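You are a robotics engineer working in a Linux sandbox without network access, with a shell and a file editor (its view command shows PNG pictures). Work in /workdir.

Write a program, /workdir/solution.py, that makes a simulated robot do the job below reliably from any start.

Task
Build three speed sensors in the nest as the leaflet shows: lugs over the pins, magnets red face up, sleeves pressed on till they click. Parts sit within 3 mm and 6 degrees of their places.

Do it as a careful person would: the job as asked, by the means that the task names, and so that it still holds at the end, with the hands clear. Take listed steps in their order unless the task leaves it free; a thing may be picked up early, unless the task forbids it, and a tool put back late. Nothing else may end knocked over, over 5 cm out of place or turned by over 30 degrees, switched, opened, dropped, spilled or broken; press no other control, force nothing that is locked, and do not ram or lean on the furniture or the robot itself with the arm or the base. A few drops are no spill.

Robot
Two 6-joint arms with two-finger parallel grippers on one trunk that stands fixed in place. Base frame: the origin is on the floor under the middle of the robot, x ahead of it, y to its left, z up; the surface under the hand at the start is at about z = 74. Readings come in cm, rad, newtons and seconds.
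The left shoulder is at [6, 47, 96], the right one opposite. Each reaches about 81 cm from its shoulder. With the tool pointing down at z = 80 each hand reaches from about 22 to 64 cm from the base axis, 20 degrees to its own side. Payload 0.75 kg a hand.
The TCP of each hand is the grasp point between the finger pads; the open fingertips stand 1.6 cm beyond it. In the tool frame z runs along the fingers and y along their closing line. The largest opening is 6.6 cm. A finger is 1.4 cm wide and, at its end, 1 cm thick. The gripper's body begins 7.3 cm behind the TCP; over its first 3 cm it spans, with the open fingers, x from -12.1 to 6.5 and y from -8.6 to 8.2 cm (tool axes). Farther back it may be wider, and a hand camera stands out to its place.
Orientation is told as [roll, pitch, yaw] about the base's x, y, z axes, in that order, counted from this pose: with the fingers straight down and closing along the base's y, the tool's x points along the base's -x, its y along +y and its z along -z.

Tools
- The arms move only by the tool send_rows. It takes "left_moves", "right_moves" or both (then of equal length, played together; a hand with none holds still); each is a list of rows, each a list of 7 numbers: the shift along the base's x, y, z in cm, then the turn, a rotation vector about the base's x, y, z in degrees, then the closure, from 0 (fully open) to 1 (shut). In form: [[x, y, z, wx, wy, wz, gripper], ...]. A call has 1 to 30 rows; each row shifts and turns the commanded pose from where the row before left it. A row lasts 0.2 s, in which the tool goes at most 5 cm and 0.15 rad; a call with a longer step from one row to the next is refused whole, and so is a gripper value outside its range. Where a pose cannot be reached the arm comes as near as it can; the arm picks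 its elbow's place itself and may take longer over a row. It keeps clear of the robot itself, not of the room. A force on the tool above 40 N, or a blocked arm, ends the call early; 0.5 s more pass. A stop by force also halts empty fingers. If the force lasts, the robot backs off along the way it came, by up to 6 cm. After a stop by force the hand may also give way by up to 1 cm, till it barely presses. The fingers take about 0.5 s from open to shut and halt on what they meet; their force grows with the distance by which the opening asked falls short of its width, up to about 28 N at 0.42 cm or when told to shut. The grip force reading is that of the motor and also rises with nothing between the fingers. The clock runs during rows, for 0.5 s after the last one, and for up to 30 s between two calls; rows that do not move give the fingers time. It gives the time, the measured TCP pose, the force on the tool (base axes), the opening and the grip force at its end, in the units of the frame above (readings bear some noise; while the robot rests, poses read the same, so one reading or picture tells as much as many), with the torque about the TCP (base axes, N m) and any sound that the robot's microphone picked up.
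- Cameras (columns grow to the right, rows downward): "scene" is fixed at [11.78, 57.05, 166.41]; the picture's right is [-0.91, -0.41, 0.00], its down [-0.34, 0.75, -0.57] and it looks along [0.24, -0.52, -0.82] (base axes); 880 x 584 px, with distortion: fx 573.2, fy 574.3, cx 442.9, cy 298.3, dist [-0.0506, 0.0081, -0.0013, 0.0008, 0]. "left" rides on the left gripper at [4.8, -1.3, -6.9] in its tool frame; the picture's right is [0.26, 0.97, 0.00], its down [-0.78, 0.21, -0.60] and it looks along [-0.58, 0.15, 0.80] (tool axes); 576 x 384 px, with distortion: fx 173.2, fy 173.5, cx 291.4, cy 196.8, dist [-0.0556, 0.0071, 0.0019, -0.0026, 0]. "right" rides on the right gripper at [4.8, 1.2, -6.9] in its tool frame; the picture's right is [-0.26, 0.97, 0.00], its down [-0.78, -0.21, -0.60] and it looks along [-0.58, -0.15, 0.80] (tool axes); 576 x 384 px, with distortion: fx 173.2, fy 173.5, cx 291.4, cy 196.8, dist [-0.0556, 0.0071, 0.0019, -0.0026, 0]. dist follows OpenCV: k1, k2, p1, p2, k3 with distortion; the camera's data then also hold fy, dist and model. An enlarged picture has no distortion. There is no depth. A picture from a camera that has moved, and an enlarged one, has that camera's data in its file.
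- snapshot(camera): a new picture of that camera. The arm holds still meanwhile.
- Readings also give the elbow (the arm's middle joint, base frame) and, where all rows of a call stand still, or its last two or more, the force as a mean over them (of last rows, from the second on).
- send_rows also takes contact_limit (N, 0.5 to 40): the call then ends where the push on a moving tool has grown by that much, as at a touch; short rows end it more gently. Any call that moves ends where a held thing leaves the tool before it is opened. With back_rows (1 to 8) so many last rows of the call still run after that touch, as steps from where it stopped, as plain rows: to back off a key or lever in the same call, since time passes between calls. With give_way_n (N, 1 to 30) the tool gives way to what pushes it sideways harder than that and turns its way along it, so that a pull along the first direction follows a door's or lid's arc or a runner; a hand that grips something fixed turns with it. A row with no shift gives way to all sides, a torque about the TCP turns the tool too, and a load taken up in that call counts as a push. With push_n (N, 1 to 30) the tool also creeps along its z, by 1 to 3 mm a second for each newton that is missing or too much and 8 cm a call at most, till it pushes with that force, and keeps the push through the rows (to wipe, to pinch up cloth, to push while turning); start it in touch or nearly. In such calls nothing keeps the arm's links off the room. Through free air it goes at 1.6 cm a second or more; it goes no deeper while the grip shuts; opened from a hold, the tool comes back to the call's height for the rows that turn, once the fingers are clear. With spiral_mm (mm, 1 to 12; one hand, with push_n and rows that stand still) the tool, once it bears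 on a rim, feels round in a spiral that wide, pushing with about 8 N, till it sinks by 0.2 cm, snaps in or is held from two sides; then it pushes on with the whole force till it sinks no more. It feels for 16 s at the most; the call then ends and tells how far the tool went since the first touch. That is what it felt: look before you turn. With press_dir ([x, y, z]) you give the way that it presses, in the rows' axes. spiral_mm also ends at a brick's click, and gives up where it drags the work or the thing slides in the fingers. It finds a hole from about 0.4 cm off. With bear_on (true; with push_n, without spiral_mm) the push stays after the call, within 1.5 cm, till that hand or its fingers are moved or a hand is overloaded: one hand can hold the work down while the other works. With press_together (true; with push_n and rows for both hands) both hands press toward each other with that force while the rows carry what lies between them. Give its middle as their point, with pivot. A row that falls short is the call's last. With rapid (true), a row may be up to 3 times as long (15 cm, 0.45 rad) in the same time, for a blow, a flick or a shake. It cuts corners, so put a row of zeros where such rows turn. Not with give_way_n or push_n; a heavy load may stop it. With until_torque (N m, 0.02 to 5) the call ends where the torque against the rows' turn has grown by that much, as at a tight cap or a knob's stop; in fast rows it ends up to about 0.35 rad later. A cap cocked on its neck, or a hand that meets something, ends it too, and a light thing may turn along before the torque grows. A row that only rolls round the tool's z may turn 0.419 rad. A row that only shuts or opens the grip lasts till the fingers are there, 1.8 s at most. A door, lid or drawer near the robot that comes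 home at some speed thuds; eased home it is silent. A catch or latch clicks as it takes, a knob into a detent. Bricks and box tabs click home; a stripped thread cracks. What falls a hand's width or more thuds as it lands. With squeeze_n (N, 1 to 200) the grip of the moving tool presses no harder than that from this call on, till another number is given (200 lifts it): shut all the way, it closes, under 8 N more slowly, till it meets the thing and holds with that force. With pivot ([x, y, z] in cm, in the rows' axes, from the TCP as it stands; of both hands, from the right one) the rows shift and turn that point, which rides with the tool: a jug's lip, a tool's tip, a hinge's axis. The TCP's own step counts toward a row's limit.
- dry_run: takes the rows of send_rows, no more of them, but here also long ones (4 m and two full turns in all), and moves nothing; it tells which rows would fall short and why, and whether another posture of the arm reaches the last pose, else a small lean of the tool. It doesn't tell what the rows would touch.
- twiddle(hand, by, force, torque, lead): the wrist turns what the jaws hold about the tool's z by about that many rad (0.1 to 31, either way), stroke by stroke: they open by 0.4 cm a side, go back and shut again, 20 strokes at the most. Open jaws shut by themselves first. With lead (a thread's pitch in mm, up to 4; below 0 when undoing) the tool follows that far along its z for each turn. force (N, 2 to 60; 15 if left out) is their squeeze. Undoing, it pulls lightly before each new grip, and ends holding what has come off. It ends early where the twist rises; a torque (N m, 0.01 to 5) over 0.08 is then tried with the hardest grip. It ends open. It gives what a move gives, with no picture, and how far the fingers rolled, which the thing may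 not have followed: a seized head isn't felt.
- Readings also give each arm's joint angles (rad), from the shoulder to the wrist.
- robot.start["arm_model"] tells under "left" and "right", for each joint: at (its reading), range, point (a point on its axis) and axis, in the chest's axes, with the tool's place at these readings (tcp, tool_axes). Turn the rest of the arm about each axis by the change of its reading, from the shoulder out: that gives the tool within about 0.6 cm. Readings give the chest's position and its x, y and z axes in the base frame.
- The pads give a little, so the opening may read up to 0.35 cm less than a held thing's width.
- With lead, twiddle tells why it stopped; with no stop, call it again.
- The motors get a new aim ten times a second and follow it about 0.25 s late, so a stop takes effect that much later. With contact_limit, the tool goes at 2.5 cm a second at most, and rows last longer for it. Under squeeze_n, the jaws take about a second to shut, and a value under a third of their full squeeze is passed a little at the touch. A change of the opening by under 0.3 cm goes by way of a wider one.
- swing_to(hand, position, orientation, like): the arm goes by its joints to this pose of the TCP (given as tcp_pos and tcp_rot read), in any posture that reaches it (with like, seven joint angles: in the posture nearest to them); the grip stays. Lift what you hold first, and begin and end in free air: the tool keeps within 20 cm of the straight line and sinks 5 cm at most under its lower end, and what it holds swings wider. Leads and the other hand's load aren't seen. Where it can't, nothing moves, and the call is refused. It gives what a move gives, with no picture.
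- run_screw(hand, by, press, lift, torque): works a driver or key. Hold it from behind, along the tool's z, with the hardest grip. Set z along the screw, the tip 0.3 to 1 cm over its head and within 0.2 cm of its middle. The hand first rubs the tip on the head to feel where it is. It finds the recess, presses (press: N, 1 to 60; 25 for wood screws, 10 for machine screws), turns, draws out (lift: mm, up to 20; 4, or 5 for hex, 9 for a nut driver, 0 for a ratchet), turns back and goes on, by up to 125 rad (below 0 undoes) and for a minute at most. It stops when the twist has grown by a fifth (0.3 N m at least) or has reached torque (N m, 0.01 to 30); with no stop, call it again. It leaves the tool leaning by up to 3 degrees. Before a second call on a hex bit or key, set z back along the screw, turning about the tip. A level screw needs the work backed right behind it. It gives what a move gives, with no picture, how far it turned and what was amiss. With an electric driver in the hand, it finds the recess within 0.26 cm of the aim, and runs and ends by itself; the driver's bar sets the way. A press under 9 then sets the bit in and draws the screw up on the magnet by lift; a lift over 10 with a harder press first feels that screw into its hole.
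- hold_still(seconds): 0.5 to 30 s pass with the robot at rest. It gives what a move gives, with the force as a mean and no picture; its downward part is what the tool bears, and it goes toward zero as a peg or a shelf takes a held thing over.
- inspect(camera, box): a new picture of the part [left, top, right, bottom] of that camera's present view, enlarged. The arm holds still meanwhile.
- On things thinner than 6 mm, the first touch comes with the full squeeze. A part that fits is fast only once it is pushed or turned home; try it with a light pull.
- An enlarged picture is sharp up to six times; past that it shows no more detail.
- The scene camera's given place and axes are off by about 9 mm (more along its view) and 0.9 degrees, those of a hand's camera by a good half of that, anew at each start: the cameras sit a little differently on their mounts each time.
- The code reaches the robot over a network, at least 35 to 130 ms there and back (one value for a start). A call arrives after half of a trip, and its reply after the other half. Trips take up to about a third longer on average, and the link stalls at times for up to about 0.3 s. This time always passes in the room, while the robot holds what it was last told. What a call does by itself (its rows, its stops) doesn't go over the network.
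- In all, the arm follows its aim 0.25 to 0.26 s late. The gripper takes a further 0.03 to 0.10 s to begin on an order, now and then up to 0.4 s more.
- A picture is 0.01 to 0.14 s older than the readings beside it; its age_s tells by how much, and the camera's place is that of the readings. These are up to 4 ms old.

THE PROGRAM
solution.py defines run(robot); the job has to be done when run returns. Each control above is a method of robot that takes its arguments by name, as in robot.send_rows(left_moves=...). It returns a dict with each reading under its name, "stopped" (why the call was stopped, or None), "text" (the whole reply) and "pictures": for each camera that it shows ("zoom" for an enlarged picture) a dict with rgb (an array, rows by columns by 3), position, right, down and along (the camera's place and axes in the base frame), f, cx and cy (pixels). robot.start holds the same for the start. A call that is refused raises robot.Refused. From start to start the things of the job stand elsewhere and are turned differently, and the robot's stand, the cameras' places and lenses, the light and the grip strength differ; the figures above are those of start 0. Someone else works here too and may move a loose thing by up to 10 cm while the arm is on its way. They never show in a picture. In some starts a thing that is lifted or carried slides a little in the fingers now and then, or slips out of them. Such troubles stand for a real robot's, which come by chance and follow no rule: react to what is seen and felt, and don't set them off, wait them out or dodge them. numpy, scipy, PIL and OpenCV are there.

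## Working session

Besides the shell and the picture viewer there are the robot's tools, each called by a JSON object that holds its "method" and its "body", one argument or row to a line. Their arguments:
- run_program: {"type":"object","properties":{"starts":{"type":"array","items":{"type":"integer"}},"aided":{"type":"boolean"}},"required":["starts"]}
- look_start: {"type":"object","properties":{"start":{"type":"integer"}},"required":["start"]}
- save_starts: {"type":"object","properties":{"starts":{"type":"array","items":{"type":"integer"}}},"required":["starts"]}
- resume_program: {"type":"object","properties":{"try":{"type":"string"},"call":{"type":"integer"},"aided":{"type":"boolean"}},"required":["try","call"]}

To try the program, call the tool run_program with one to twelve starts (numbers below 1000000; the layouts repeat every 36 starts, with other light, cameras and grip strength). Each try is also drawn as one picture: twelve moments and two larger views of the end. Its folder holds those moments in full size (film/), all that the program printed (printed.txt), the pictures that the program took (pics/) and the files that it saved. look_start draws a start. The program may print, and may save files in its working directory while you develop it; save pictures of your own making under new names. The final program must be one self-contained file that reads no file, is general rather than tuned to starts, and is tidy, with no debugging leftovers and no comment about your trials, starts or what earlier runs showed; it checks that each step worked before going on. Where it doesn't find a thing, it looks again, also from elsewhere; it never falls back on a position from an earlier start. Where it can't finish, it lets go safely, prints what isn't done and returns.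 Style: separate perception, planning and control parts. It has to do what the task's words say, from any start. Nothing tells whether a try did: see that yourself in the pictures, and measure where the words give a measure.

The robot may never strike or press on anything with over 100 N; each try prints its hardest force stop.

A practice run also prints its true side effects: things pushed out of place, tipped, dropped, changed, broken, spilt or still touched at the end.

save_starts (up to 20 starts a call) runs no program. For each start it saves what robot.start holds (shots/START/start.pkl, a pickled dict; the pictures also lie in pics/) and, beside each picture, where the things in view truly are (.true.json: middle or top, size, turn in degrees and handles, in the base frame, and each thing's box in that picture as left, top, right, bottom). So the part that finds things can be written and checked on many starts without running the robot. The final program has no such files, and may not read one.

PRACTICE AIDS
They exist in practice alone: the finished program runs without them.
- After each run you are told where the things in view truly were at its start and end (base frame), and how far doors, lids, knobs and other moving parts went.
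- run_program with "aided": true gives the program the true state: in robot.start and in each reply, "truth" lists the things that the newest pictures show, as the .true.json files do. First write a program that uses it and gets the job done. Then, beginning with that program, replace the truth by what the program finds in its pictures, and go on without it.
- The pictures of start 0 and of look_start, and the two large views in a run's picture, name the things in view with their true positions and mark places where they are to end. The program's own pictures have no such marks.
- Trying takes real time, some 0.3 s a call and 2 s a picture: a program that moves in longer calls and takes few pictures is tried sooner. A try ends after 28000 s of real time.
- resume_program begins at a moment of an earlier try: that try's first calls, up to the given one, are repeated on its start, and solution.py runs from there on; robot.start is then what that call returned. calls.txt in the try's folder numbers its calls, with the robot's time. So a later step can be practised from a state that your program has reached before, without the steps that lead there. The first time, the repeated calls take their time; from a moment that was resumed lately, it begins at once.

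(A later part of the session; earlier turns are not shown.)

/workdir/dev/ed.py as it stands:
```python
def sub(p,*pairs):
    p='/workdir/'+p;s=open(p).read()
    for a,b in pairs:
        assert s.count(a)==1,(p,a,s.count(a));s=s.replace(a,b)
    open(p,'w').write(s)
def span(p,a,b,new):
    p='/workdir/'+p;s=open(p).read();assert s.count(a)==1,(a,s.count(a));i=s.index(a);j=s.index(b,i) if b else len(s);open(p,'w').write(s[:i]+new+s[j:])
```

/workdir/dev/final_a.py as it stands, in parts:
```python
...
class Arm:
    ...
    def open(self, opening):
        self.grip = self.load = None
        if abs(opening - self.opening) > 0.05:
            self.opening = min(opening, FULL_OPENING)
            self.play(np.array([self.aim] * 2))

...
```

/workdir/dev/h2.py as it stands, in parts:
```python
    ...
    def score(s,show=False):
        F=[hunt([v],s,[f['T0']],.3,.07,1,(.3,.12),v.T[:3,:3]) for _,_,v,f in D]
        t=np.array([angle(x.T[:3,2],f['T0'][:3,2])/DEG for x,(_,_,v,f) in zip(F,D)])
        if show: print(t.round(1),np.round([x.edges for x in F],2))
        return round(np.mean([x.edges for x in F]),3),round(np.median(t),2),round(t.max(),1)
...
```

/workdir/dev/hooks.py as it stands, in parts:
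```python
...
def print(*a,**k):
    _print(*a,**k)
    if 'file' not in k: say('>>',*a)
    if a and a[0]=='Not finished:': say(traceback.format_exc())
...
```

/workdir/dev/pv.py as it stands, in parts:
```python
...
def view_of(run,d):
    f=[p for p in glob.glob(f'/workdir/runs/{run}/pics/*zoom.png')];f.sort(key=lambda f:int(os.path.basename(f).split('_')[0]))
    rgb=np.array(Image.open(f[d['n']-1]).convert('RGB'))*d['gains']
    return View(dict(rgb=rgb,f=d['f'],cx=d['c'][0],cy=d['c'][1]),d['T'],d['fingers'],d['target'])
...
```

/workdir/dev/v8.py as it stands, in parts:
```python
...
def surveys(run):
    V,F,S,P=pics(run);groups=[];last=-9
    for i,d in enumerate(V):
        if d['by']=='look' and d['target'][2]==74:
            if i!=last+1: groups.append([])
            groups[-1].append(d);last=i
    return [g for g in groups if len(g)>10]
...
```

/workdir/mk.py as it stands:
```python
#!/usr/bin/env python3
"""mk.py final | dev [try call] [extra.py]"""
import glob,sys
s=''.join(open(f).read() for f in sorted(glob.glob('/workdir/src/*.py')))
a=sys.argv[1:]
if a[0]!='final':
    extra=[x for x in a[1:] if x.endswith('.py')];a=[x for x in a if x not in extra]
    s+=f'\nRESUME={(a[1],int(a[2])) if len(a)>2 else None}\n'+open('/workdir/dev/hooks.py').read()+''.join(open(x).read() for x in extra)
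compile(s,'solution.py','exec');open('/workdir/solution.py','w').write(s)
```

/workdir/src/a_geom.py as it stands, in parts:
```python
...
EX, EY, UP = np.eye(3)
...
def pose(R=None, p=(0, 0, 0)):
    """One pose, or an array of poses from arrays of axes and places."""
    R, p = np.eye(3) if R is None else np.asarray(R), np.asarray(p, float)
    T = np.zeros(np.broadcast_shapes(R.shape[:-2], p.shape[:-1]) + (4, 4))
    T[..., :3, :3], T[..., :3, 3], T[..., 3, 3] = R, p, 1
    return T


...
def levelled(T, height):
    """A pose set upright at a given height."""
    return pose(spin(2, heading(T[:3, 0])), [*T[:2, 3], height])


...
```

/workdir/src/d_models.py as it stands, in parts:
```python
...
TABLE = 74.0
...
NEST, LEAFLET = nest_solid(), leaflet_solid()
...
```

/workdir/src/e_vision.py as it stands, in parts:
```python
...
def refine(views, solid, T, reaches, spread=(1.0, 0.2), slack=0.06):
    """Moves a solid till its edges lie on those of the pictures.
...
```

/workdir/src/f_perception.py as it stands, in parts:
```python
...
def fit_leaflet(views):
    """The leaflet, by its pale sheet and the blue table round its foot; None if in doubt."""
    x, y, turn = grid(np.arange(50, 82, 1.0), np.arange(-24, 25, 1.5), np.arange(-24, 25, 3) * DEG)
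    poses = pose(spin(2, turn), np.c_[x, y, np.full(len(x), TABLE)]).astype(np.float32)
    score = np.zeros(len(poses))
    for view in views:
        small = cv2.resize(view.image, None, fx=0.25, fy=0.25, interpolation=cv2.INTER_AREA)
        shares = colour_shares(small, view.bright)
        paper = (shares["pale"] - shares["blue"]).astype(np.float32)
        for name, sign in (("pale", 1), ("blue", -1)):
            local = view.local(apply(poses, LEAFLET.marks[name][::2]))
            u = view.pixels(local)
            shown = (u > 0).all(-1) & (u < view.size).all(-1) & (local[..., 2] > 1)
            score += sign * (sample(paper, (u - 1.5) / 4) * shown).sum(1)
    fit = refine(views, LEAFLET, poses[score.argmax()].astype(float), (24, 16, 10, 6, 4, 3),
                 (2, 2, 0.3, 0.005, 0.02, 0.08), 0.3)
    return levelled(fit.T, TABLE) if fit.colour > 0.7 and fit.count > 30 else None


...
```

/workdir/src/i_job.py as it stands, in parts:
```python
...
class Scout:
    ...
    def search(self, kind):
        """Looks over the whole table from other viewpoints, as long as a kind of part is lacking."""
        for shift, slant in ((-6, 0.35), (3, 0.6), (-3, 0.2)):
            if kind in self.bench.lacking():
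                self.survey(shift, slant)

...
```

```bash
cd /workdir && export OMP_NUM_THREADS=1 && python3 - <<'E'
exec(open('dev/ed.py').read())
sub('src/f_perception.py',("""    fit = refine(views, LEAFLET, poses[score.argmax()].astype(float), (24, 16, 10, 6, 4, 3),
                 (2, 2, 0.3, 0.005, 0.02, 0.08), 0.3)
    return levelled(fit.T, TABLE) if fit.colour > 0.7 and fit.count > 30 else None
""","""    fits = [refine(views, LEAFLET, poses[score.argmax()] @ pose(None, y * EY), (24, 16, 10, 6, 4, 3),
                   (2, 2, 0.3, 0.005, 0.02, 0.08), 0.3) for y in (0, -3, 3, -6, 6)]
    fit = max(fits, key=lambda fit: fit.merit)
    return levelled(fit.T, TABLE) if fit.colour > 0.7 and fit.count > 30 else None
"""))
sub('src/i_job.py',("((-6, 0.35), (3, 0.6), (-3, 0.2))","((-6, 0.35), (3, 0.0), (-3, 0.6))"))
E
./mk.py dev && cat dev/pv.py | head -40; grep -n "merit" src/e_vision.py; ls runs/032_start20 | head -30; grep -i leaflet runs/032_start20/* -r --include=*.txt --include=*.json | head -5
```

```text
"""pv.py run call... : pictures taken at these calls, with the believed plates drawn in"""
exec(open('/workdir/dev/st.py').read())
import os
def pics(run):
    V,F,S=pickle.load(open(f'/workdir/runs/{run}/log.pkl','rb'));P=sorted(glob.glob(f'/workdir/runs/{run}/pics/*zoom.png'),key=lambda f:int(os.path.basename(f).split('_')[0]))
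    return V,F,S,P
def view_of(run,d):
    f=[p for p in glob.glob(f'/workdir/runs/{run}/pics/*zoom.png')];f.sort(key=lambda f:int(os.path.basename(f).split('_')[0]))
    rgb=np.array(Image.open(f[d['n']-1]).convert('RGB'))*d['gains']
    return View(dict(rgb=rgb,f=d['f'],cx=d['c'][0],cy=d['c'][1]),d['T'],d['fingers'],d['target'])
if __name__=='__main__':
    run=sys.argv[1];V,F,S,P=pics(run);ims=[]
    for c in map(int,sys.argv[2:]):
        d=min(V,key=lambda d:abs(d['call']-c));v=view_of(run,d);im=None
        ns=[n for n in sorted(int(f[5:-4]) for f in os.listdir(f'/workdir/runs/{run}') if f.startswith('state'))];b=state(run,max([n for n in ns if n<=c] or ns[:1])).bench
        for t in b.plates(): im=draw(v,t.solid,t.T,im=im,col=(0,255,255))
        for f in F:
            if d['n']==f['views'][-1] and f['solid'] in [k.name for k in KINDS]: im=draw(v,[k for k in KINDS if k.name==f['solid']][0].solid,f['T'],im=im)
        cv2.putText(im,f"{d['call']} {d['by']}",(3,14),0,.45,(255,0,255),1);ims.append(im)
    sheet(ims,min(len(ims),2 if len(ims)<5 else 3))
71:        merit = peak * np.minimum(slope[:, 1:-1] * gain[:, None], 20)
72:        merit *= np.exp(-0.5 * (steps[2:-2] / (0.6 * reach)) ** 2)
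73:        best, rows = merit.argmax(1), np.arange(len(u))
76:        return place, b * gain * (merit.max(1) > 0)
125:    def merit(self):
225:         worth=lambda fit: fit.merit):
calls.txt
film
film.png
log.pkl
log.txt
pics
printed.txt
solution.py
state1033.pkl
state1075.pkl
state1116.pkl
state1158.pkl
state1201.pkl
state1211.pkl
state1248.pkl
state1281.pkl
state1320.pkl
state1366.pkl
state1386.pkl
state1441.pkl
state1461.pkl
state1463.pkl
state317.pkl
state731.pkl
state803.pkl
state844.pkl
state876.pkl
state915.pkl
state956.pkl
state994.pkl
runs/032_start20/log.txt:[98 231s] leaflet [70.25 15.26 74.  ] tilt 0.0 yaw -1
runs/032_start20/log.txt:[354 1079s] leaflet [70.2   9.08 74.  ] tilt 0.0 yaw -1
runs/032_start20/log.txt:[634 2386s] leaflet [70.19 15.26 74.  ] tilt 0.0 yaw -1
runs/032_start20/log.txt:[1542 4111s] leaflet [70.22  8.9  74.  ] tilt 0.0 yaw -1
```

```bash
cd /workdir && export OMP_NUM_THREADS=1 && cat > dev/v12.py <<'E'
exec(open('/workdir/dev/v8.py').read().split("if __name__=='__main__':\n  ims")[0])
import time
for run in sys.argv[1:]:
  for g in surveys(run):
    vs=[view_of(run,d) for d in g[:18] if d['target'][0]>55 and abs(d['target'][1])<36]
    t=time.time();T=fit_leaflet(vs);t=time.time()-t
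    if T is None: print(run,g[0]['call'],None);continue
    f=refine(vs,LEAFLET,T,(3,),(0.1,0.01),0.3)
    old=[l for l in open(f'/workdir/runs/{run}/log.txt') if ' leaflet [' in l][0].split('leaflet')[1][:15]
    print(run,g[0]['call'],T[:2,3].round(1),old,round(f.edges,2),round(f.colour,2),f.count,round(t,1))
E
(python3 dev/v12.py 032_start2{0,1,2,3,4,5} 030_start{40,45,48} > /tmp/a.txt 2>&1 & python3 dev/v12.py 031_start{111,119,76,79,81,86} 030_start{75,83,91} > /tmp/b.txt 2>&1; wait); cat /tmp/a.txt /tmp/b.txt
```

```text
032_start20 63 [70.2 15.3]  [70.25 15.26 7 0.86 0.95 92 2.5
032_start20 319 [70.1 15.3]  [70.25 15.26 7 0.75 0.9 83 2.2
032_start20 599 [70.2 15.3]  [70.25 15.26 7 0.8 0.97 103 2.4
032_start20 1506 [70.1 15.3]  [70.25 15.26 7 0.8 0.92 82 2.4
032_start21 63 [60.1  7.4]  [60.14  7.38 7 0.99 0.96 88 2.3
032_start22 67 [62.9 13.3]  [62.91 13.3  7 0.72 0.99 90 2.2
032_start23 62 [67.  12.4]  [66.99 12.41 7 0.44 0.97 75 2.3
032_start24 63 [64.1 -0.1]  [64.05 -0.08 7 0.69 0.96 121 2.3
032_start25 67 [61.1  2. ]  [61.14  2.04 7 0.75 0.99 105 2.2
032_start25 856 [61.1  1.9]  [61.14  2.04 7 0.84 0.95 104 2.4
030_start40 62 [63.8 -5.7]  [63.82 -5.69 7 0.9 1.0 104 2.5
030_start45 68 [66.1  9.2]  [66.05  9.24 7 0.72 0.99 79 2.0
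030_start45 890 [65.9 10. ]  [66.05  9.24 7 0.5 0.95 105 1.9
030_start48 66 [65.6 -3.2]  [65.56 -3.16 7 0.98 0.97 106 1.9
031_start111 66 [69.7  0.1]  [69.73  0.12 7 0.95 0.99 96 2.4
031_start119 63 [63.1  1.3]  [63.12  1.26 7 0.81 0.98 102 2.3
031_start76 63 [63.7 -5.9]  [63.73 -5.9  7 0.95 0.98 102 2.3
031_start79 63 [67.5  9.4]  [67.46  9.41 7 0.87 0.98 71 2.3
031_start81 65 [66.3  9.3]  [66.28  9.34 7 0.85 0.98 88 2.2
031_start81 749 [66.4  9.2]  [66.28  9.34 7 0.91 0.93 112 2.2
031_start86 62 [70.  -7.8]  [70.   -7.84 7 0.98 0.98 86 2.3
030_start75 63 [69.4  0.4]  [69.4   0.36 7 0.83 0.99 88 2.3
030_start83 64 [63.3  1.2]  [63.25  1.21 7 0.83 0.97 108 2.3
030_start83 415 [63.2  1.1]  [63.25  1.21 7 0.94 0.94 89 2.5
030_start91 64 [65.  -2.4]  [64.96 -2.37 7 0.95 0.99 91 2.6
```

```bash
cd /workdir && ./mk.py dev && grep -n "(-6, 0.35)" solution.py && python3 -c "import ast;ast.parse(open('solution.py').read())"
```

```text
1879:        for shift, slant in ((-6, 0.35), (3, 0.0), (-3, 0.6)):
```

{"method": "run_program", "body": {
  "starts": [56,61,60,155,112,84]
}}

```text
start 56: the program ran to its end; ended at 1789 s after 1034 calls; force stops 0; side effects: none; picture: runs/033_start56/film.png
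truly, at the start (base frame, cm): sensor head middle [64.4, 34.9, 77.2], turned 88.0 degrees; seal ring middle [48.5, -15.6, 74.9], turned -91.0 degrees; ring magnet middle [64.9, 12.3, 74.4], turned -177.0 degrees; copper coil middle [64.0, -28.5, 74.8], turned 93.0 degrees; sensor head middle [44.6, 18.7, 75.2], turned -125.0 degrees; seal ring middle [40.7, -10.4, 74.4], turned -29.0 degrees; ring magnet middle [39.2, 10.5, 74.4], turned 64.0 degrees; copper coil middle [45.2, -39.4, 74.8], turned -36.0 degrees; sensor head middle [37.6, 30.8, 77.2], turned -164.0 degrees; seal ring middle [35.8, -17.2, 74.4], turned 49.0 degrees; ring magnet middle [40.7, 6.7, 74.4], turned 14.0 degrees; copper coil middle [52.6, -14.9, 74.8], turned -179.0 degrees; sensor sleeve middle [42.2, -16.9, 76.6], turned -108.0 degrees; sensor sleeve middle [65.5, 5.6, 75.8], turned -142.0 degrees; sensor sleeve middle [59.3, 1.3, 75.8], turned 53.0 degrees; head kit board middle [49.5, 29.5, 75.2], turned -90.0 degrees
truly, at the end (base frame, cm): sensor head middle [50.5, 9.5, 78.2], turned -90.0 degrees; seal ring middle [51.3, 2.0, 77.7], turned -151.0 degrees; ring magnet middle [51.3, 1.9, 79.1], turned -142.0 degrees; sensor head middle [50.4, -5.5, 78.2], turned -90.0 degrees; seal ring middle [51.3, 9.5, 77.7], turned -44.0 degrees; ring magnet middle [51.3, 9.4, 79.1], turned 67.0 degrees; copper coil middle [51.3, 9.4, 80.3], turned 60.0 degrees; sensor head middle [50.5, 1.9, 78.2], turned -90.0 degrees; seal ring middle [51.2, -5.6, 77.7], turned 121.0 degrees; ring magnet middle [51.3, -5.5, 79.1], turned 19.0 degrees; copper coil middle [51.3, -5.5, 80.3], turned -70.0 degrees; sensor sleeve middle [51.3, -5.5, 79.9], turned -131.0 degrees; sensor sleeve middle [51.3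, 2.0, 79.9], turned -116.0 degrees; sensor sleeve middle [51.3, 9.5, 79.9], turned 13.0 degrees; head kit board middle [49.5, 29.5, 75.2], turned -90.0 degrees; coil kit board middle [49.5, -25.5, 74.6], turned -90.0 degrees
Setback: a sleeve is not where it was seen
Sensor 1 is built.
Sensor 2 is built.
Sensor 3 is built.

start 61: the program ran to its end; ended at 1270 s after 811 calls; force stops 0; side effects: none; picture: runs/033_start61/film.png
truly, at the start (base frame, cm): sensor head middle [53.2, 26.2, 77.2], turned 121.0 degrees; seal ring middle [25.3, -12.2, 74.4], turned 43.0 degrees; ring magnet middle [29.5, 12.1, 74.4], turned 144.0 degrees; copper coil middle [58.8, -34.0, 74.8], turned 97.0 degrees; sensor head middle [48.6, 6.7, 77.2], turned 148.0 degrees; seal ring middle [25.5, -32.2, 74.4], turned -69.0 degrees; ring magnet middle [56.5, 31.8, 74.4], turned -90.0 degrees; copper coil middle [31.8, -11.5, 74.8], turned 21.0 degrees; sensor head middle [28.6, 27.1, 77.2], turned -58.0 degrees; seal ring middle [51.1, -8.2, 74.4], turned -109.0 degrees; ring magnet middle [28.2, 20.2, 74.4], turned -165.0 degrees; copper coil middle [38.6, -23.4, 75.6], turned 12.0 degrees; sensor sleeve middle [28.0, -0.5, 75.8], turned -26.0 degrees; sensor sleeve middle [30.8, -18.6, 76.6], turned 43.0 degrees; sensor sleeve middle [48.0, -21.6, 76.6], turned -157.0 degrees; head kit board middle [39.5, 29.5, 75.2], turned -90.0 degrees
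truly, at the end (base frame, cm): sensor head middle [40.5, 2.0, 78.1], turned -90.0 degrees; seal ring middle [41.2, -5.5, 77.7], turned 88.0 degrees; ring magnet middle [41.3, -5.5, 79.1], turned 112.0 degrees; sensor head middle [40.5, 9.6, 78.1], turned -90.0 degrees; seal ring middle [41.3, 9.6, 77.7], turned 171.0 degrees; ring magnet middle [41.3, 2.0, 79.1], turned -118.0 degrees; copper coil middle [41.3, 9.6, 80.3], turned 35.0 degrees; sensor head middle [40.4, -5.5, 78.2], turned -90.0 degrees; ring magnet middle [41.3, 9.5, 79.1], turned -162.0 degrees; copper coil middle [41.2, -5.5, 80.3], turned 25.0 degrees; sensor sleeve middle [41.3, 9.6, 79.9], turned -26.0 degrees; sensor sleeve middle [41.3, -5.5, 79.9], turned 42.0 degrees; sensor sleeve middle [41.3, 2.0, 79.9], turned -127.0 degrees; head kit board middle [39.5, 29.5, 75.2], turned -90.0 degrees; coil kit board middle [39.5, -25.5, 74.6], turned -90.0 degrees
Sensor 1 is built.
Sensor 2 is built.
Sensor 3 is built.

start 60: the program ran to its end; ended at 1384 s after 880 calls; force stops 0; side effects: none; picture: runs/033_start60/film.png
truly, at the start (base frame, cm): sensor head middle [39.4, 9.1, 75.2], turned -151.0 degrees; seal ring middle [41.3, -47.6, 74.4], turned 149.0 degrees; ring magnet middle [57.5, 26.7, 74.4], turned -57.0 degrees; copper coil middle [57.1, -37.1, 74.8], turned 34.0 degrees; sensor head middle [54.7, 19.9, 77.2], turned 79.0 degrees; seal ring middle [35.3, -8.5, 74.4], turned -141.0 degrees; ring magnet middle [56.6, 6.0, 74.4], turned 87.0 degrees; copper coil middle [37.4, -13.7, 74.8], turned -174.0 degrees; sensor head middle [39.4, 35.5, 77.2], turned 115.0 degrees; seal ring middle [35.4, -23.5, 74.4], turned -106.0 degrees; ring magnet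 middle [34.6, 10.8, 74.4], turned -29.0 degrees; copper coil middle [38.7, -53.9, 74.8], turned -142.0 degrees; sensor sleeve middle [52.0, -23.0, 75.8], turned 125.0 degrees; sensor sleeve middle [32.9, -16.4, 75.8], turned 32.0 degrees; sensor sleeve middle [55.6, -12.5, 75.8], turned -26.0 degrees; coil kit board middle [44.5, -35.5, 74.6], turned -90.0 degrees
truly, at the end (base frame, cm): sensor head middle [45.4, -15.5, 78.2], turned -90.0 degrees; seal ring middle [46.2, -8.0, 77.7], turned -166.0 degrees; sensor head middle [45.4, -0.5, 78.2], turned -90.0 degrees; seal ring middle [46.2, -0.5, 77.7], turned -142.0 degrees; ring magnet middle [46.2, -0.5, 79.1], turned 82.0 degrees; copper coil middle [46.3, -15.6, 80.3], turned -146.0 degrees; sensor head middle [45.5, -8.0, 78.1], turned -90.0 degrees; seal ring middle [46.2, -15.6, 77.7], turned -123.0 degrees; ring magnet middle [46.2, -15.6, 79.1], turned 6.0 degrees; copper coil middle [46.2, -8.0, 80.3], turned -54.0 degrees; sensor sleeve middle [46.3, -8.0, 79.9], turned 142.0 degrees; sensor sleeve middle [46.3, -15.5, 79.9], turned 32.0 degrees; sensor sleeve middle [46.3, -0.5, 79.9], turned -31.0 degrees; coil kit board middle [44.5, -35.5, 74.6], turned -90.0 degrees; head kit board middle [44.5, 19.5, 75.2], turned -90.0 degrees
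Sensor 1 is built.
Sensor 2 is built.
Sensor 3 is built.

start 155: the program ran to its end; ended at 1762 s after 984 calls; force stops 0; side effects: none; picture: runs/033_start155/film.png
truly, at the start (base frame, cm): sensor head middle [51.0, 6.1, 75.2], turned 46.0 degrees; seal ring middle [55.9, -8.0, 74.4], turned 71.0 degrees; ring magnet middle [28.9, 13.7, 74.4], turned 37.0 degrees; copper coil middle [35.7, -14.6, 74.8], turned 62.0 degrees; sensor head middle [38.5, 39.9, 78.0], turned 1.0 degrees; seal ring middle [26.1, -33.2, 74.4], turned 165.0 degrees; ring magnet middle [45.5, 41.0, 75.2], turned -115.0 degrees; copper coil middle [28.8, -4.5, 74.8], turned -164.0 degrees; sensor head middle [29.4, -9.7, 74.9], turned -137.0 degrees; seal ring middle [55.0, -2.0, 74.4], turned 40.0 degrees; ring magnet middle [54.2, 16.9, 74.4], turned -46.0 degrees; copper coil middle [35.9, -23.4, 75.6], turned -17.0 degrees; sensor sleeve middle [54.2, -34.6, 75.8], turned -21.0 degrees; sensor sleeve middle [49.2, -2.8, 75.8], turned -99.0 degrees; sensor sleeve middle [26.8, -22.2, 75.2], turned -87.0 degrees; coil kit board middle [39.3, -27.4, 74.6], turned -89.0 degrees
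truly, at the end (base frame, cm): sensor head middle [40.5, -5.5, 78.1], turned -90.0 degrees; seal ring middle [41.3, 1.9, 77.7], turned 102.0 degrees; ring magnet middle [41.3, 2.0, 79.1], turned 50.0 degrees; copper coil middle [41.3, 1.9, 80.3], turned 108.0 degrees; sensor head middle [40.5, 9.5, 78.2], turned -90.0 degrees; seal ring middle [41.3, -5.5, 77.7], turned 106.0 degrees; ring magnet middle [41.4, 9.4, 79.1], turned -158.0 degrees; copper coil middle [41.4, 9.4, 80.3], turned -151.0 degrees; sensor head middle [40.4, 2.0, 78.1], turned -90.0 degrees; seal ring middle [41.3, 9.4, 77.7], turned 56.0 degrees; ring magnet middle [41.3, -5.4, 79.1], turned -82.0 degrees; copper coil middle [41.3, -5.5, 80.3], turned -2.0 degrees; sensor sleeve middle [41.3, -5.5, 79.9], turned 9.0 degrees; sensor sleeve middle [41.3, 2.0, 79.9], turned -96.0 degrees; sensor sleeve middle [41.3, 9.5, 79.9], turned 166.0 degrees; coil kit board middle [39.3, -27.4, 74.6], turned -89.0 degrees
Setback: a head is not where it was seen
Setback: the fingers do not get to the head
Sensor 1 is built.
Sensor 2 is built.
Sensor 3 is built.

start 112: the program ran to its end; ended at 1490 s after 886 calls; force stops 0; side effects: none; picture: runs/033_start112/film.png
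truly, at the start (base frame, cm): sensor head middle [48.5, 34.0, 77.2], turned 166.0 degrees; seal ring middle [36.1, -27.7, 75.2], turned 50.0 degrees; ring magnet middle [40.4, 6.7, 74.4], turned -53.0 degrees; copper coil middle [54.2, -18.8, 74.8], turned 103.0 degrees; sensor head middle [34.8, 2.7, 74.9], turned -164.0 degrees; seal ring middle [45.1, -27.1, 75.2], turned -16.0 degrees; ring magnet middle [32.1, -10.0, 74.4], turned -11.0 degrees; copper coil middle [59.1, -22.6, 74.8], turned -79.0 degrees; sensor head middle [30.8, 12.0, 77.2], turned 177.0 degrees; seal ring middle [57.2, -35.8, 74.4], turned -66.0 degrees; ring magnet middle [33.8, 28.8, 74.4], turned 153.0 degrees; copper coil middle [40.3, -51.6, 74.8], turned 98.0 degrees; sensor sleeve middle [34.1, -20.3, 75.8], turned 106.0 degrees; sensor sleeve middle [61.2, -41.8, 75.8], turned -25.0 degrees; sensor sleeve middle [47.4, -48.7, 75.8], turned -31.0 degrees; head kit board middle [44.5, 19.5, 75.2], turned -90.0 degrees
truly, at the end (base frame, cm): sensor head middle [45.5, -0.5, 78.2], turned -90.0 degrees; seal ring middle [46.2, -15.6, 77.7], turned 78.0 degrees; ring magnet middle [46.3, -0.5, 79.1], turned -21.0 degrees; sensor head middle [45.4, -8.0, 78.1], turned -90.0 degrees; seal ring middle [46.3, -8.0, 77.7], turned 4.0 degrees; ring magnet middle [46.2, -15.6, 79.1], turned -26.0 degrees; sensor head middle [45.4, -15.5, 78.2], turned -90.0 degrees; seal ring middle [46.3, -0.5, 77.7], turned -3.0 degrees; ring magnet middle [46.2, -8.0, 79.1], turned 33.0 degrees; sensor sleeve middle [46.3, -8.0, 79.9], turned 106.0 degrees; sensor sleeve middle [46.3, -0.5, 79.9], turned 20.0 degrees; sensor sleeve middle [46.3, -15.5, 79.9], turned 13.0 degrees; coil kit board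 middle [44.5, -35.5, 74.6], turned -90.0 degrees; head kit board middle [44.5, 19.5, 75.2], turned -90.0 degrees
Sensor 1 is built.
Sensor 2 is built.
Sensor 3 is built.

start 84: the program ran to its end; ended at 1335 s after 811 calls; force stops 0; side effects: none; picture: runs/033_start84/film.png
truly, at the start (base frame, cm): sensor head middle [41.6, 39.7, 77.2], turned 176.0 degrees; seal ring middle [32.6, -33.4, 74.4], turned -123.0 degrees; ring magnet middle [34.4, 5.7, 74.4], turned 119.0 degrees; copper coil middle [46.7, -36.7, 75.6], turned 119.0 degrees; sensor head middle [57.4, 2.5, 77.2], turned 56.0 degrees; seal ring middle [36.8, -45.7, 74.4], turned 74.0 degrees; ring magnet middle [33.6, -5.7, 74.4], turned 114.0 degrees; copper coil middle [53.6, -45.1, 74.8], turned -132.0 degrees; sensor head middle [34.1, 31.5, 77.2], turned -163.0 degrees; seal ring middle [55.4, -11.1, 74.4], turned -18.0 degrees; ring magnet middle [60.3, 35.1, 74.4], turned -72.0 degrees; copper coil middle [31.9, -23.9, 74.8], turned -64.0 degrees; sensor sleeve middle [66.2, -33.0, 75.8], turned 126.0 degrees; sensor sleeve middle [35.4, -15.3, 75.8], turned -147.0 degrees; sensor sleeve middle [57.4, -22.2, 75.8], turned 91.0 degrees; coil kit board middle [44.5, -30.5, 74.6], turned -90.0 degrees
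truly, at the end (base frame, cm): sensor head middle [45.5, -3.0, 78.1], turned -90.0 degrees; seal ring middle [46.3, -10.5, 77.7], turned -107.0 degrees; ring magnet middle [46.3, -3.0, 79.1], turned 106.0 degrees; copper coil middle [46.2, 4.5, 80.3], turned -116.0 degrees; sensor head middle [45.4, -10.5, 78.2], turned -90.0 degrees; seal ring middle [46.3, 4.5, 77.7], turned -16.0 degrees; ring magnet middle [46.3, -10.6, 79.1], turned 101.0 degrees; copper coil middle [46.3, -3.0, 80.3], turned -86.0 degrees; sensor head middle [45.4, 4.5, 78.2], turned -90.0 degrees; seal ring middle [46.3, -3.0, 77.7], turned -62.0 degrees; copper coil middle [46.3, -10.5, 80.3], turned -67.0 degrees; sensor sleeve middle [46.3, 4.5, 79.9], turned 171.0 degrees; sensor sleeve middle [46.3, -10.5, 79.9], turned -147.0 degrees; sensor sleeve middle [46.3, -3.0, 79.9], turned 107.0 degrees; coil kit board middle [44.5, -30.5, 74.6], turned -90.0 degrees; head kit board middle [44.5, 24.5, 75.2], turned -90.0 degrees
Sensor 1 is built.
Sensor 2 is built.
Sensor 3 is built.
```

```bash
cd /workdir && grep -n -i "setback\|not where\|do not get" runs/033_start155/log.txt runs/033_start56/log.txt; cat lg; wc -l runs/033_start*/log.txt
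```

```text
runs/033_start155/log.txt:60:[251 640s] >> Setback: a head is not where it was seen
runs/033_start155/log.txt:71:[278 714s] >> Setback: the fingers do not get to the head
runs/033_start56/log.txt:338:[870 1580s] >> Setback: a sleeve is not where it was seen
#!/bin/bash
# lg run from to : compact log by call numbers
awk -v a=$2 -v b=$3 '{n=substr($1,2)+0; if(n>=a&&n<=b)print}' runs/$1/log.txt | grep -v "${4:-recheck\|STATE}" | sed 's/  */ /g;s/\[ /[/g;s/ \]/]/g;s/^\[\([0-9]*\) [0-9]*s\]/\1/' | cut -c1-${5:-200}
   344 runs/033_start112/log.txt
   409 runs/033_start155/log.txt
   429 runs/033_start56/log.txt
   350 runs/033_start60/log.txt
   316 runs/033_start61/log.txt
   316 runs/033_start84/log.txt
  2164 total
```

View /workdir/runs/033_start155/film.png

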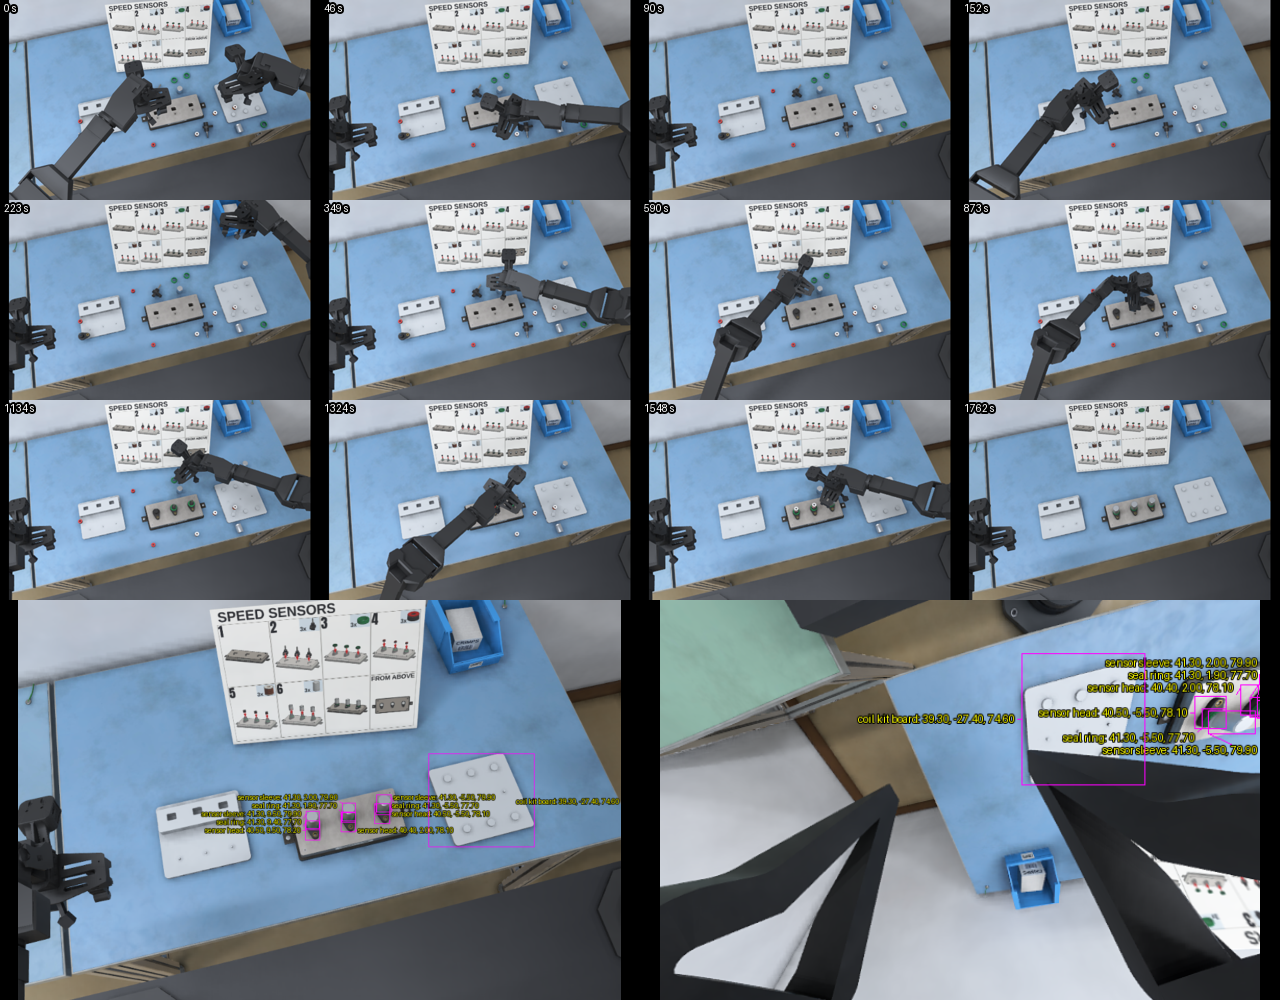

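```bash
cd /workdir && ./lg 033_start155 100 330 | cut -c1-190; echo ------; ./lg 033_start56 800 920 | cut -c1-190
```

```text
101 leaflet [64.06 6.41 74.] tilt 0.0 yaw -8
114 boards ['[40.11 -27.85 74.] tilt 0.0 yaw 1', '[46.71 31.97 74.] tilt 0.0 yaw -0']
118 #0 identify head e0.88 c0.89 n384 [39.55 39.7 78.18] tilt 0.3 yaw 91
122 #1 identify magnet e0.89 c0.89 n349 [46.52 40.83 75.4] tilt 0.1 yaw 0
126 #2 identify magnet e0.80 c0.95 n351 [55.22 16.66 74.51] tilt 0.0 yaw -0
130 #3 identify head e0.86 c0.69 n439 [51.9 5.87 75.29] tilt 90.1 yaw 45
135 #4 identify ring e0.86 c1.00 n388 [55.96 -2.33 74.36] tilt 0.2 yaw 0
139 #5 identify ring e0.84 c1.00 n391 [56.83 -8.43 74.34] tilt 0.2 yaw 0
143 #6 identify sleeve e0.83 c1.00 n387 [50.21 -3.14 75.72] tilt 0.1 yaw 0
147 #7 identify coil e0.75 c0.74 n407 [36.6 -14.82 74.8] tilt 0.2 yaw -0
151 #8 identify head e0.83 c0.63 n457 [30.43 -9.9 74.98] tilt 106.9 yaw 90
153 #9 identify head e0.84 c0.58 n686 [30.41 -9.91 75.] tilt 107.0 yaw 90
157 #10 identify sleeve e0.83 c1.00 n383 [27.56 -22.39 75.14] tilt 89.9 yaw -180
161 #11 identify ring e0.90 c1.00 n370 [26.86 -33.47 74.36] tilt 0.1 yaw 0
165 #12 identify coil e0.73 c0.76 n399 [36.71 -23.69 75.55] tilt 0.1 yaw 0
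169 #13 identify sleeve e0.82 c1.00 n387 [55.01 -35.09 75.59] tilt 0.1 yaw -0
173 #14 identify sleeve e0.34 c1.00 n411 [62.2 -18.03 75.3] tilt 94.0 yaw 176
175 #15 identify sleeve e0.30 c1.00 n523 [62.32 -16.69 76.29] tilt 57.0 yaw -15
179 #16 identify coil e0.76 c0.77 n396 [29.74 -4.69 74.87] tilt 0.3 yaw 0
184 #17 identify magnet e0.83 c0.93 n355 [29.83 13.48 74.52] tilt 0.1 yaw -0
184 MOVE head [39.55 39.7 78.18] tilt 0.0 yaw 91 to 2 stops 1
184 grasp left cost 0.1 d 1.88 lean 0 az 31 q [-0.18 0.33 2.13 -0. 0.69 -0.72]
187 #18 confirm head e0.91 c0.92 n211 moved [-0.05 -0. -0.] [-0.05 -0.2 0.03]
187 grasp left cost 0.1 d 1.88 lean 0 az 31 q [-0.18 0.33 2.13 -0. 0.69 -0.73]
191 #20 confirm head e0.90 c0.92 n420 moved [0.01 0.01 0.] [0.01 -0.21 0.02]
197 lined: left 0.00 rt [0.3 0.2] turn [0.1 0.3 0.] Fz 4.6 [0.4 0.3] [-0.7 -0.1] [-0.4 0.1] [-0.6 0.1] [-0.7 0.]
198 closed 1.78 22.9
200 #21 held head e0.90 c0.94 n176 moved [-0.03 0.02 0.18] [0.11 -0.31 0.02]
200 stop ('[42.25 9.24 76.5] tilt 0.0 yaw -0', True)
202 #22 find_station nest e0.78 c1.00 n130 moved [-0.01 0.03 -0.04] [0.04 -0.11 0.09]
203 #23 held head e0.90 c0.98 n176 moved [-0. 0. -0.] [0.05 0.07 0.05]
208 lined: left -0.25 rt [-0.5 0.2] turn [0. -0. 0.2] Fz 2.5 [-0.7 0.] [-0.7 0.1] [-0.5 0.1] [0.1 -0.1]
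214 lowered: left 0.16 rt [0.7 0.2] turn [-0.2 -0.3 0.2] Fz 8.8 [-0.5 0.2] [0. 0.1] z75.94 z75.59 z75.25 z75.00
220 #24 fit_station head e0.87 c1.00 n221 moved [0.03 -0.01 0.03] [-0.11 -0.03 0.41]
220 gauge 2 0.03
220 MOVE head [51.9 5.87 75.29] tilt 90.1 yaw 45 to 0 stops 289
220 grasp left cost 15.7 d 0.6 lean 22 az -45 q [-0.73 0.98 1.03 0.05 0.74 0.03]
222 #25 confirm head e0.87 c0.68 n227 moved [0.05 0.07 0.04] [0.44 -0.61 0.21]
222 grasp left cost 15.7 d 0.6 lean 22 az -44 q [-0.73 0.97 1.03 0.07 0.74 0.01]
226 #27 confirm head e0.85 c0.65 n451 moved [-0.02 0. -0.01] [-0.14 0.01 -0.1]
232 lined: left -0.21 rt [-1. 0.8] turn [0.1 0.2 0.3] Fz 3.2 [1.1 0.4] [-0.3 0.4] [-0.7 0.3] [0. 0.2] [-0.1 0.3]
233 closed 0.47 32.8
235 #28 held head e0.90 c0.95 n173 moved [-0.01 0.02 -0.01] [-0.36 0.86 -0.23]
235 stop ('[33.26 20.39 75.5] tilt 90.0 yaw -18', False)
237 #29 held head e0.90 c0.81 n173 moved [0.01 0.01 0.01] [-0.1 -0.2 0.13]
243 lined: left -0.03 rt [-1.5 -0.4] turn [0.3 0.2 -0.2] Fz 5.0 [-0.9 -0.7] [-0.9 -0.8] [-0.1 -0.1] [-0.2 1.2] [-0.5 -1.2]
246 lowered: left 0.29 rt [2.5 -0.1] turn [-0.5 -0.7 0.5] Fz 14.7 [-1.5 -0.4] z75.03 z75.00
249 MOVE head [32.18 18.84 75.11] tilt 89.7 yaw -17 to 0 stops 289
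249 grasp left cost 6.4 d 1.88 lean -37 az -107 q [-1.07 0.77 1.59 0.5 1.28 0.5]
251 #30 confirm head e0.48 c0.41 n239 moved [-0.32 -0.28 -0.01] [4.54 -2.89 -1.29]
251 >> Setback: a head is not where it was seen
260 #31 identify head e0.83 c0.76 n437 [31.96 18.71 75.04] tilt 107.0 yaw -22
260 MOVE head [30.41 -9.91 75.] tilt 107.0 yaw 90 to 0 stops 289
260 grasp right cost 14.1 d 1.88 lean 32 az -5 q [1.23 0.61 1.89 -0.94 0.67 2.09]
264 #32 confirm head e0.88 c0.57 n225 moved [-0.05 0.09 0.08] [0.01 0.16 0.11]
264 grasp right cost 12.6 d 1.88 lean 32 az -5 q [1.23 0.61 1.88 -0.93 0.67 2.09]
268 #34 confirm head e0.87 c0.60 n451 moved [-0.04 0.02 0.01] [0.03 -0.04 -0.03]
273 lined: left 1.00 rt [1.7 -0.6] turn [-0.2 -0.7 -0.2] Fz 18.2 [-0.3 -1.3] [-0.7 -0.] [-0.5 -0.2] [0.5 -0.6]
278 lined: left 0.93 rt [1.2 0.3] turn [-0.4 -0.3 -0.3] Fz 15.1 [-0.7 0.3] [-0.3 -1.2] [0.1 0.7] [0.6 0.9]
278 >> Setback: the fingers do not get to the head
288 #35 identify head e0.84 c0.63 n458 [30.54 -9.75 74.97] tilt 106.9 yaw 89
288 MOVE head [31.96 18.71 75.04] tilt 107.0 yaw -22 to 0 stops 289
288 grasp left cost 13.5 d 1.88 lean -25 az -108 q [-1.01 0.65 1.74 0.41 1.04 0.59]
291 #36 confirm head e0.88 c0.65 n233 moved [0.02 0.03 -0.02] [0.02 -0.25 -0.06]
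291 grasp left cost 13.5 d 1.88 lean -25 az -108 q [-1.01 0.65 1.74 0.42 1.04 0.58]
295 #38 confirm head e0.88 c0.67 n456 moved [-0.02 -0.01 -0.] [-0.06 0.02 0.01]
301 lined: left 0.07 rt [-0.6 0.8] turn [0.3 0.4 0.2] Fz 4.1 [-0.5 0.5] [-0.8 0.2] [0.8 -0.1] [-0.1 -0.5] [-0.7 -0.4]
302 closed 1.76 22.5
304 #39 held head e0.88 c0.60 n204 moved [0.1 -0.01 0.1] [-0.44 0.81 0.03]
304 stop ('[30.43 32.78 75.5] tilt 90.0 yaw 42', False)
306 #40 held head e0.86 c0.64 n204 moved [0. 0. 0.01] [-0.02 -0.1 0.02]
313 lined: left -0.09 rt [-0.1 -0.] turn [0.3 0. 0.1] Fz 4.6 [-0.2 0.6] [-0.4 -0.1] [0.2 0.2] [-0.4 -0.6] [0.2 -0.9] [-0.7 -0.7]
315 lowered: left 0.44 rt [0.6 0.1] turn [0.3 -0.2 0.1] Fz 13.3 [-0.1 -0.] z75.18
318 MOVE head [31.06 30.97 75.28] tilt 90.1 yaw 43 to 0 stops 289
318 grasp left cost 6.4 d 1.88 lean -38 az -47 q [-0.65 0.69 1.76 0.15 1.33 0.08]
320 #41 confirm head e0.87 c0.51 n238 moved [-0.08 0.01 0.03] [0.03 -0.36 0.25]
320 grasp left cost 6.4 d 1.88 lean -37 az -47 q [-0.65 0.69 1.77 0.15 1.33 0.07]
324 #42 confirm head e0.85 c0.55 n432 moved [-0. -0.01 0.] [0.14 -0.1 -0.06]
330 lined: left -0.02 rt [0.2 0.] turn [0.1 0.2 0.1] Fz 3.0 [-0.3 -0.3] [0.3 0.] [-0.1 0.1] [0.5 0.3] [-0.2 0.3]
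------
802 lined: left 0.04 rt [0.2 0.4] turn [-0.3 0.2 0.2] Fz 5.2 [0. 0.1] [-0.4 0.6] [-0. -1.4] [-0.3 0.5] [0.7 -0.3]
803 closed 1.58 24.2
805 #139 held coil e0.75 c0.87 n157 moved [-0.02 -0.02 -0.09] [-0.16 0.02 -0.]
805 stop ('[39. 7. 74.] tilt 0.0 yaw 105', False)
808 #140 held coil e0.75 c0.88 n158 moved [-0. -0. -0.01] [0.09 -0.1 -0.]
814 lined: left 0.05 rt [0.2 0.2] turn [-0.1 0.1 0.2] Fz 3.8 [-0.8 -0.7] [0. 0.4] [-0.6 -0.3] [-0.5 0.3] [0.3 0.3]
816 lowered: left 0.54 rt [0.8 0.3] turn [0.4 -0.1 0.2] Fz 10.0 [0.2 0.2] z74.98
819 MOVE coil [39.02 7.08 74.94] tilt 0.4 yaw 105 to 2 stops 2
819 grasp left cost 0.3 d 1.64 lean 15 az -45 q [-0.89 0.7 1.58 0.06 0.61 -0.14]
822 #141 confirm coil e0.70 c0.70 n210 moved [0.05 -0.18 -0.05] [-0.71 0.11 -0.06]
822 grasp left cost 0.3 d 1.64 lean 15 az -45 q [-0.89 0.7 1.57 0.05 0.61 -0.14]
826 #142 confirm coil e0.69 c0.81 n398 moved [-0. -0.03 -0.01] [-0.26 0.07 -0.01]
832 lined: left -0.00 rt [0.3 0.2] turn [0.2 -0.1 0.2] Fz 4.5 [-0.3 0.7] [-0.5 0.3] [-0.5 0.1] [-0.4 0.2] [0.1 0.2]
833 closed 1.51 21.3
835 #143 held coil e0.73 c0.94 n146 moved [-0.01 0.03 0.09] [0.17 -0.04 0.]
835 stop ('[51.19 9.73 79.61] tilt 0.1 yaw 106', True)
837 #144 fit_station head e0.84 c0.76 n172 moved [0.04 -0.03 -0.07] [-0.16 -0.04 -0.29]
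838 #145 held coil e0.76 c0.94 n144 moved [0. -0. -0.01] [-0.03 0.02 -0.]
843 lined: left -0.14 rt [-0.8 -0.3] turn [0.1 0. -0.] Fz 3.4 [-1.8 0.3] [-0.6 0.5] [-0.3 -0.5] [-0.8 -0.4]
845 lowered: left 1.81 rt [0.4 0.4] turn [-0.2 -0.1 -0.] Fz 4.3 [-0.8 -0.3] [-0.1 -0.4]
846 bear 3 [51.26 9.73 81.35] [-3.4, 3.1, 2.9]
848 #146 held coil e0.72 c0.94 n145 moved [-0.01 0. 0.] [0.03 0.1 0.]
850 lowered: left 0.80 rt [-2.7 1.8] turn [0.5 0.3 -0.2] Fz 3.7 z80.54 z80.40
851 bear 3 [51.23 9.93 80.63] [-2.5, 1.8, 4.0]
853 #147 held coil e0.72 c0.94 n146 moved [0. -0. 0.] [-0.28 -0.33 0.]
855 lowered: left 0.40 rt [-2.6 2.2] turn [0.3 0.3 -0.3] Fz 7.2 z79.99 z79.87
856 bear 3 [51.28 9.92 80.31] [-4.2, 3.1, 5.1]
858 #148 held coil e0.66 c0.94 n145 moved [0.01 -0. -0.01] [-0.3 -0.28 0.]
864 #149 fit_station head e0.83 c0.63 n149 moved [0.06 0.07 -0.05] [-0.06 -0.05 0.25]
864 #150 top coil e0.76 c0.86 n185 moved [-0.01 -0.02 -0.] [0.12 -0.33 -0.]
864 gauge 2 -0.0
864 MOVE sleeve [39.08 -0.11 75.85] tilt 0.7 yaw -44 to 2 stops 1
864 grasp left cost 0.3 d 2.46 lean 16 az -56 q [-0.96 0.84 1.26 -0.01 0.77 0.02]
866 #151 confirm sleeve e0.76 c1.00 n197 moved [0.06 -0.07 0.03] [0.26 0.41 -0.16]
866 grasp left cost 0.4 d 2.46 lean 15 az -60 q [-0.95 0.85 1.24 -0.04 0.79 0.12]
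870 #152 confirm sleeve e0.39 c1.00 n384 moved [0. 0. 0.] [-0.36 0.18 0.]
870 >> Setback: a sleeve is not where it was seen
880 #153 identify sleeve e0.77 c1.00 n388 [41.59 6.26 75.77] tilt 0.3 yaw 0
880 MOVE sleeve [41.59 6.26 75.77] tilt 0.0 yaw 0 to 2 stops 1
880 grasp left cost 0.3 d 2.46 lean 15 az -45 q [-0.86 0.74 1.46 0.03 0.68 -0.1]
882 #154 confirm sleeve e0.72 c1.00 n195 moved [0.04 0.03 0.02] [-0.22 0.14 -0.]
882 grasp left cost 0.3 d 2.46 lean 15 az -45 q [-0.86 0.74 1.46 0.03 0.68 -0.09]
886 #156 confirm sleeve e0.78 c1.00 n384 moved [-0.01 -0.03 0.01] [-0.2 0.17 -0.]
892 lined: left 0.02 rt [0.3 -0.3] turn [0. -0.1 0.2] Fz 5.2 [0.5 -0.5] [-0.5 0.] [-0. -0.1] [-0.9 -0.6] [0.6 1.1]
893 closed 2.35 21.8
895 #157 held sleeve e0.77 c1.00 n177 moved [0. -0.02 0.04] [-0.23 0.05 -0.]
895 stop ('[51.19 9.73 78.2] tilt 0.1 yaw 0', True)
897 #158 fit_station head e0.83 c0.90 n156 moved [0.03 0.07 -0.07] [-0.11 -0.04 0.24]
898 #159 held sleeve e0.81 c1.00 n178 moved [0.01 -0. -0.01] [0.02 -0.08 0.]
903 lined: left 0.02 rt [-0.5 0.3] turn [0.2 0. -0.] Fz 4.5 [-1.6 -0.3] [-1.1 -0.1] [-0.2 0.2] [-0. 0.3]
914 !! None ['heard: snap']
914 lowered: left 0.12 rt [1.7 -0.3] turn [-0.2 -0.5 -0.2] Fz 10.4 [-0.5 0.3] z80.94 z80.59 z80.23 z79.91 z79.50 z79.19 z78.88 z78.55 z78.23 z78.20
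920 #160 fit_station head e0.91 c0.80 n110 moved [0.12 0.02 -0.04] [-0.02 -0.01 -0.5]
920 #161 top sleeve e0.85 c1.00 n188 moved [0.03 -0.02 -0.02] [-0.06 -0.09 -0.]
920 gauge 2 -0.02
920 MOVE sleeve [42.41 -16.77 76.57] tilt 0.0 yaw 0 to 0 stops 1
920 grasp right cost 0.8 d 2.46 lean 22 az 75 q [0.58 0.55 1.84 0.54 0.51 -1.17]
```

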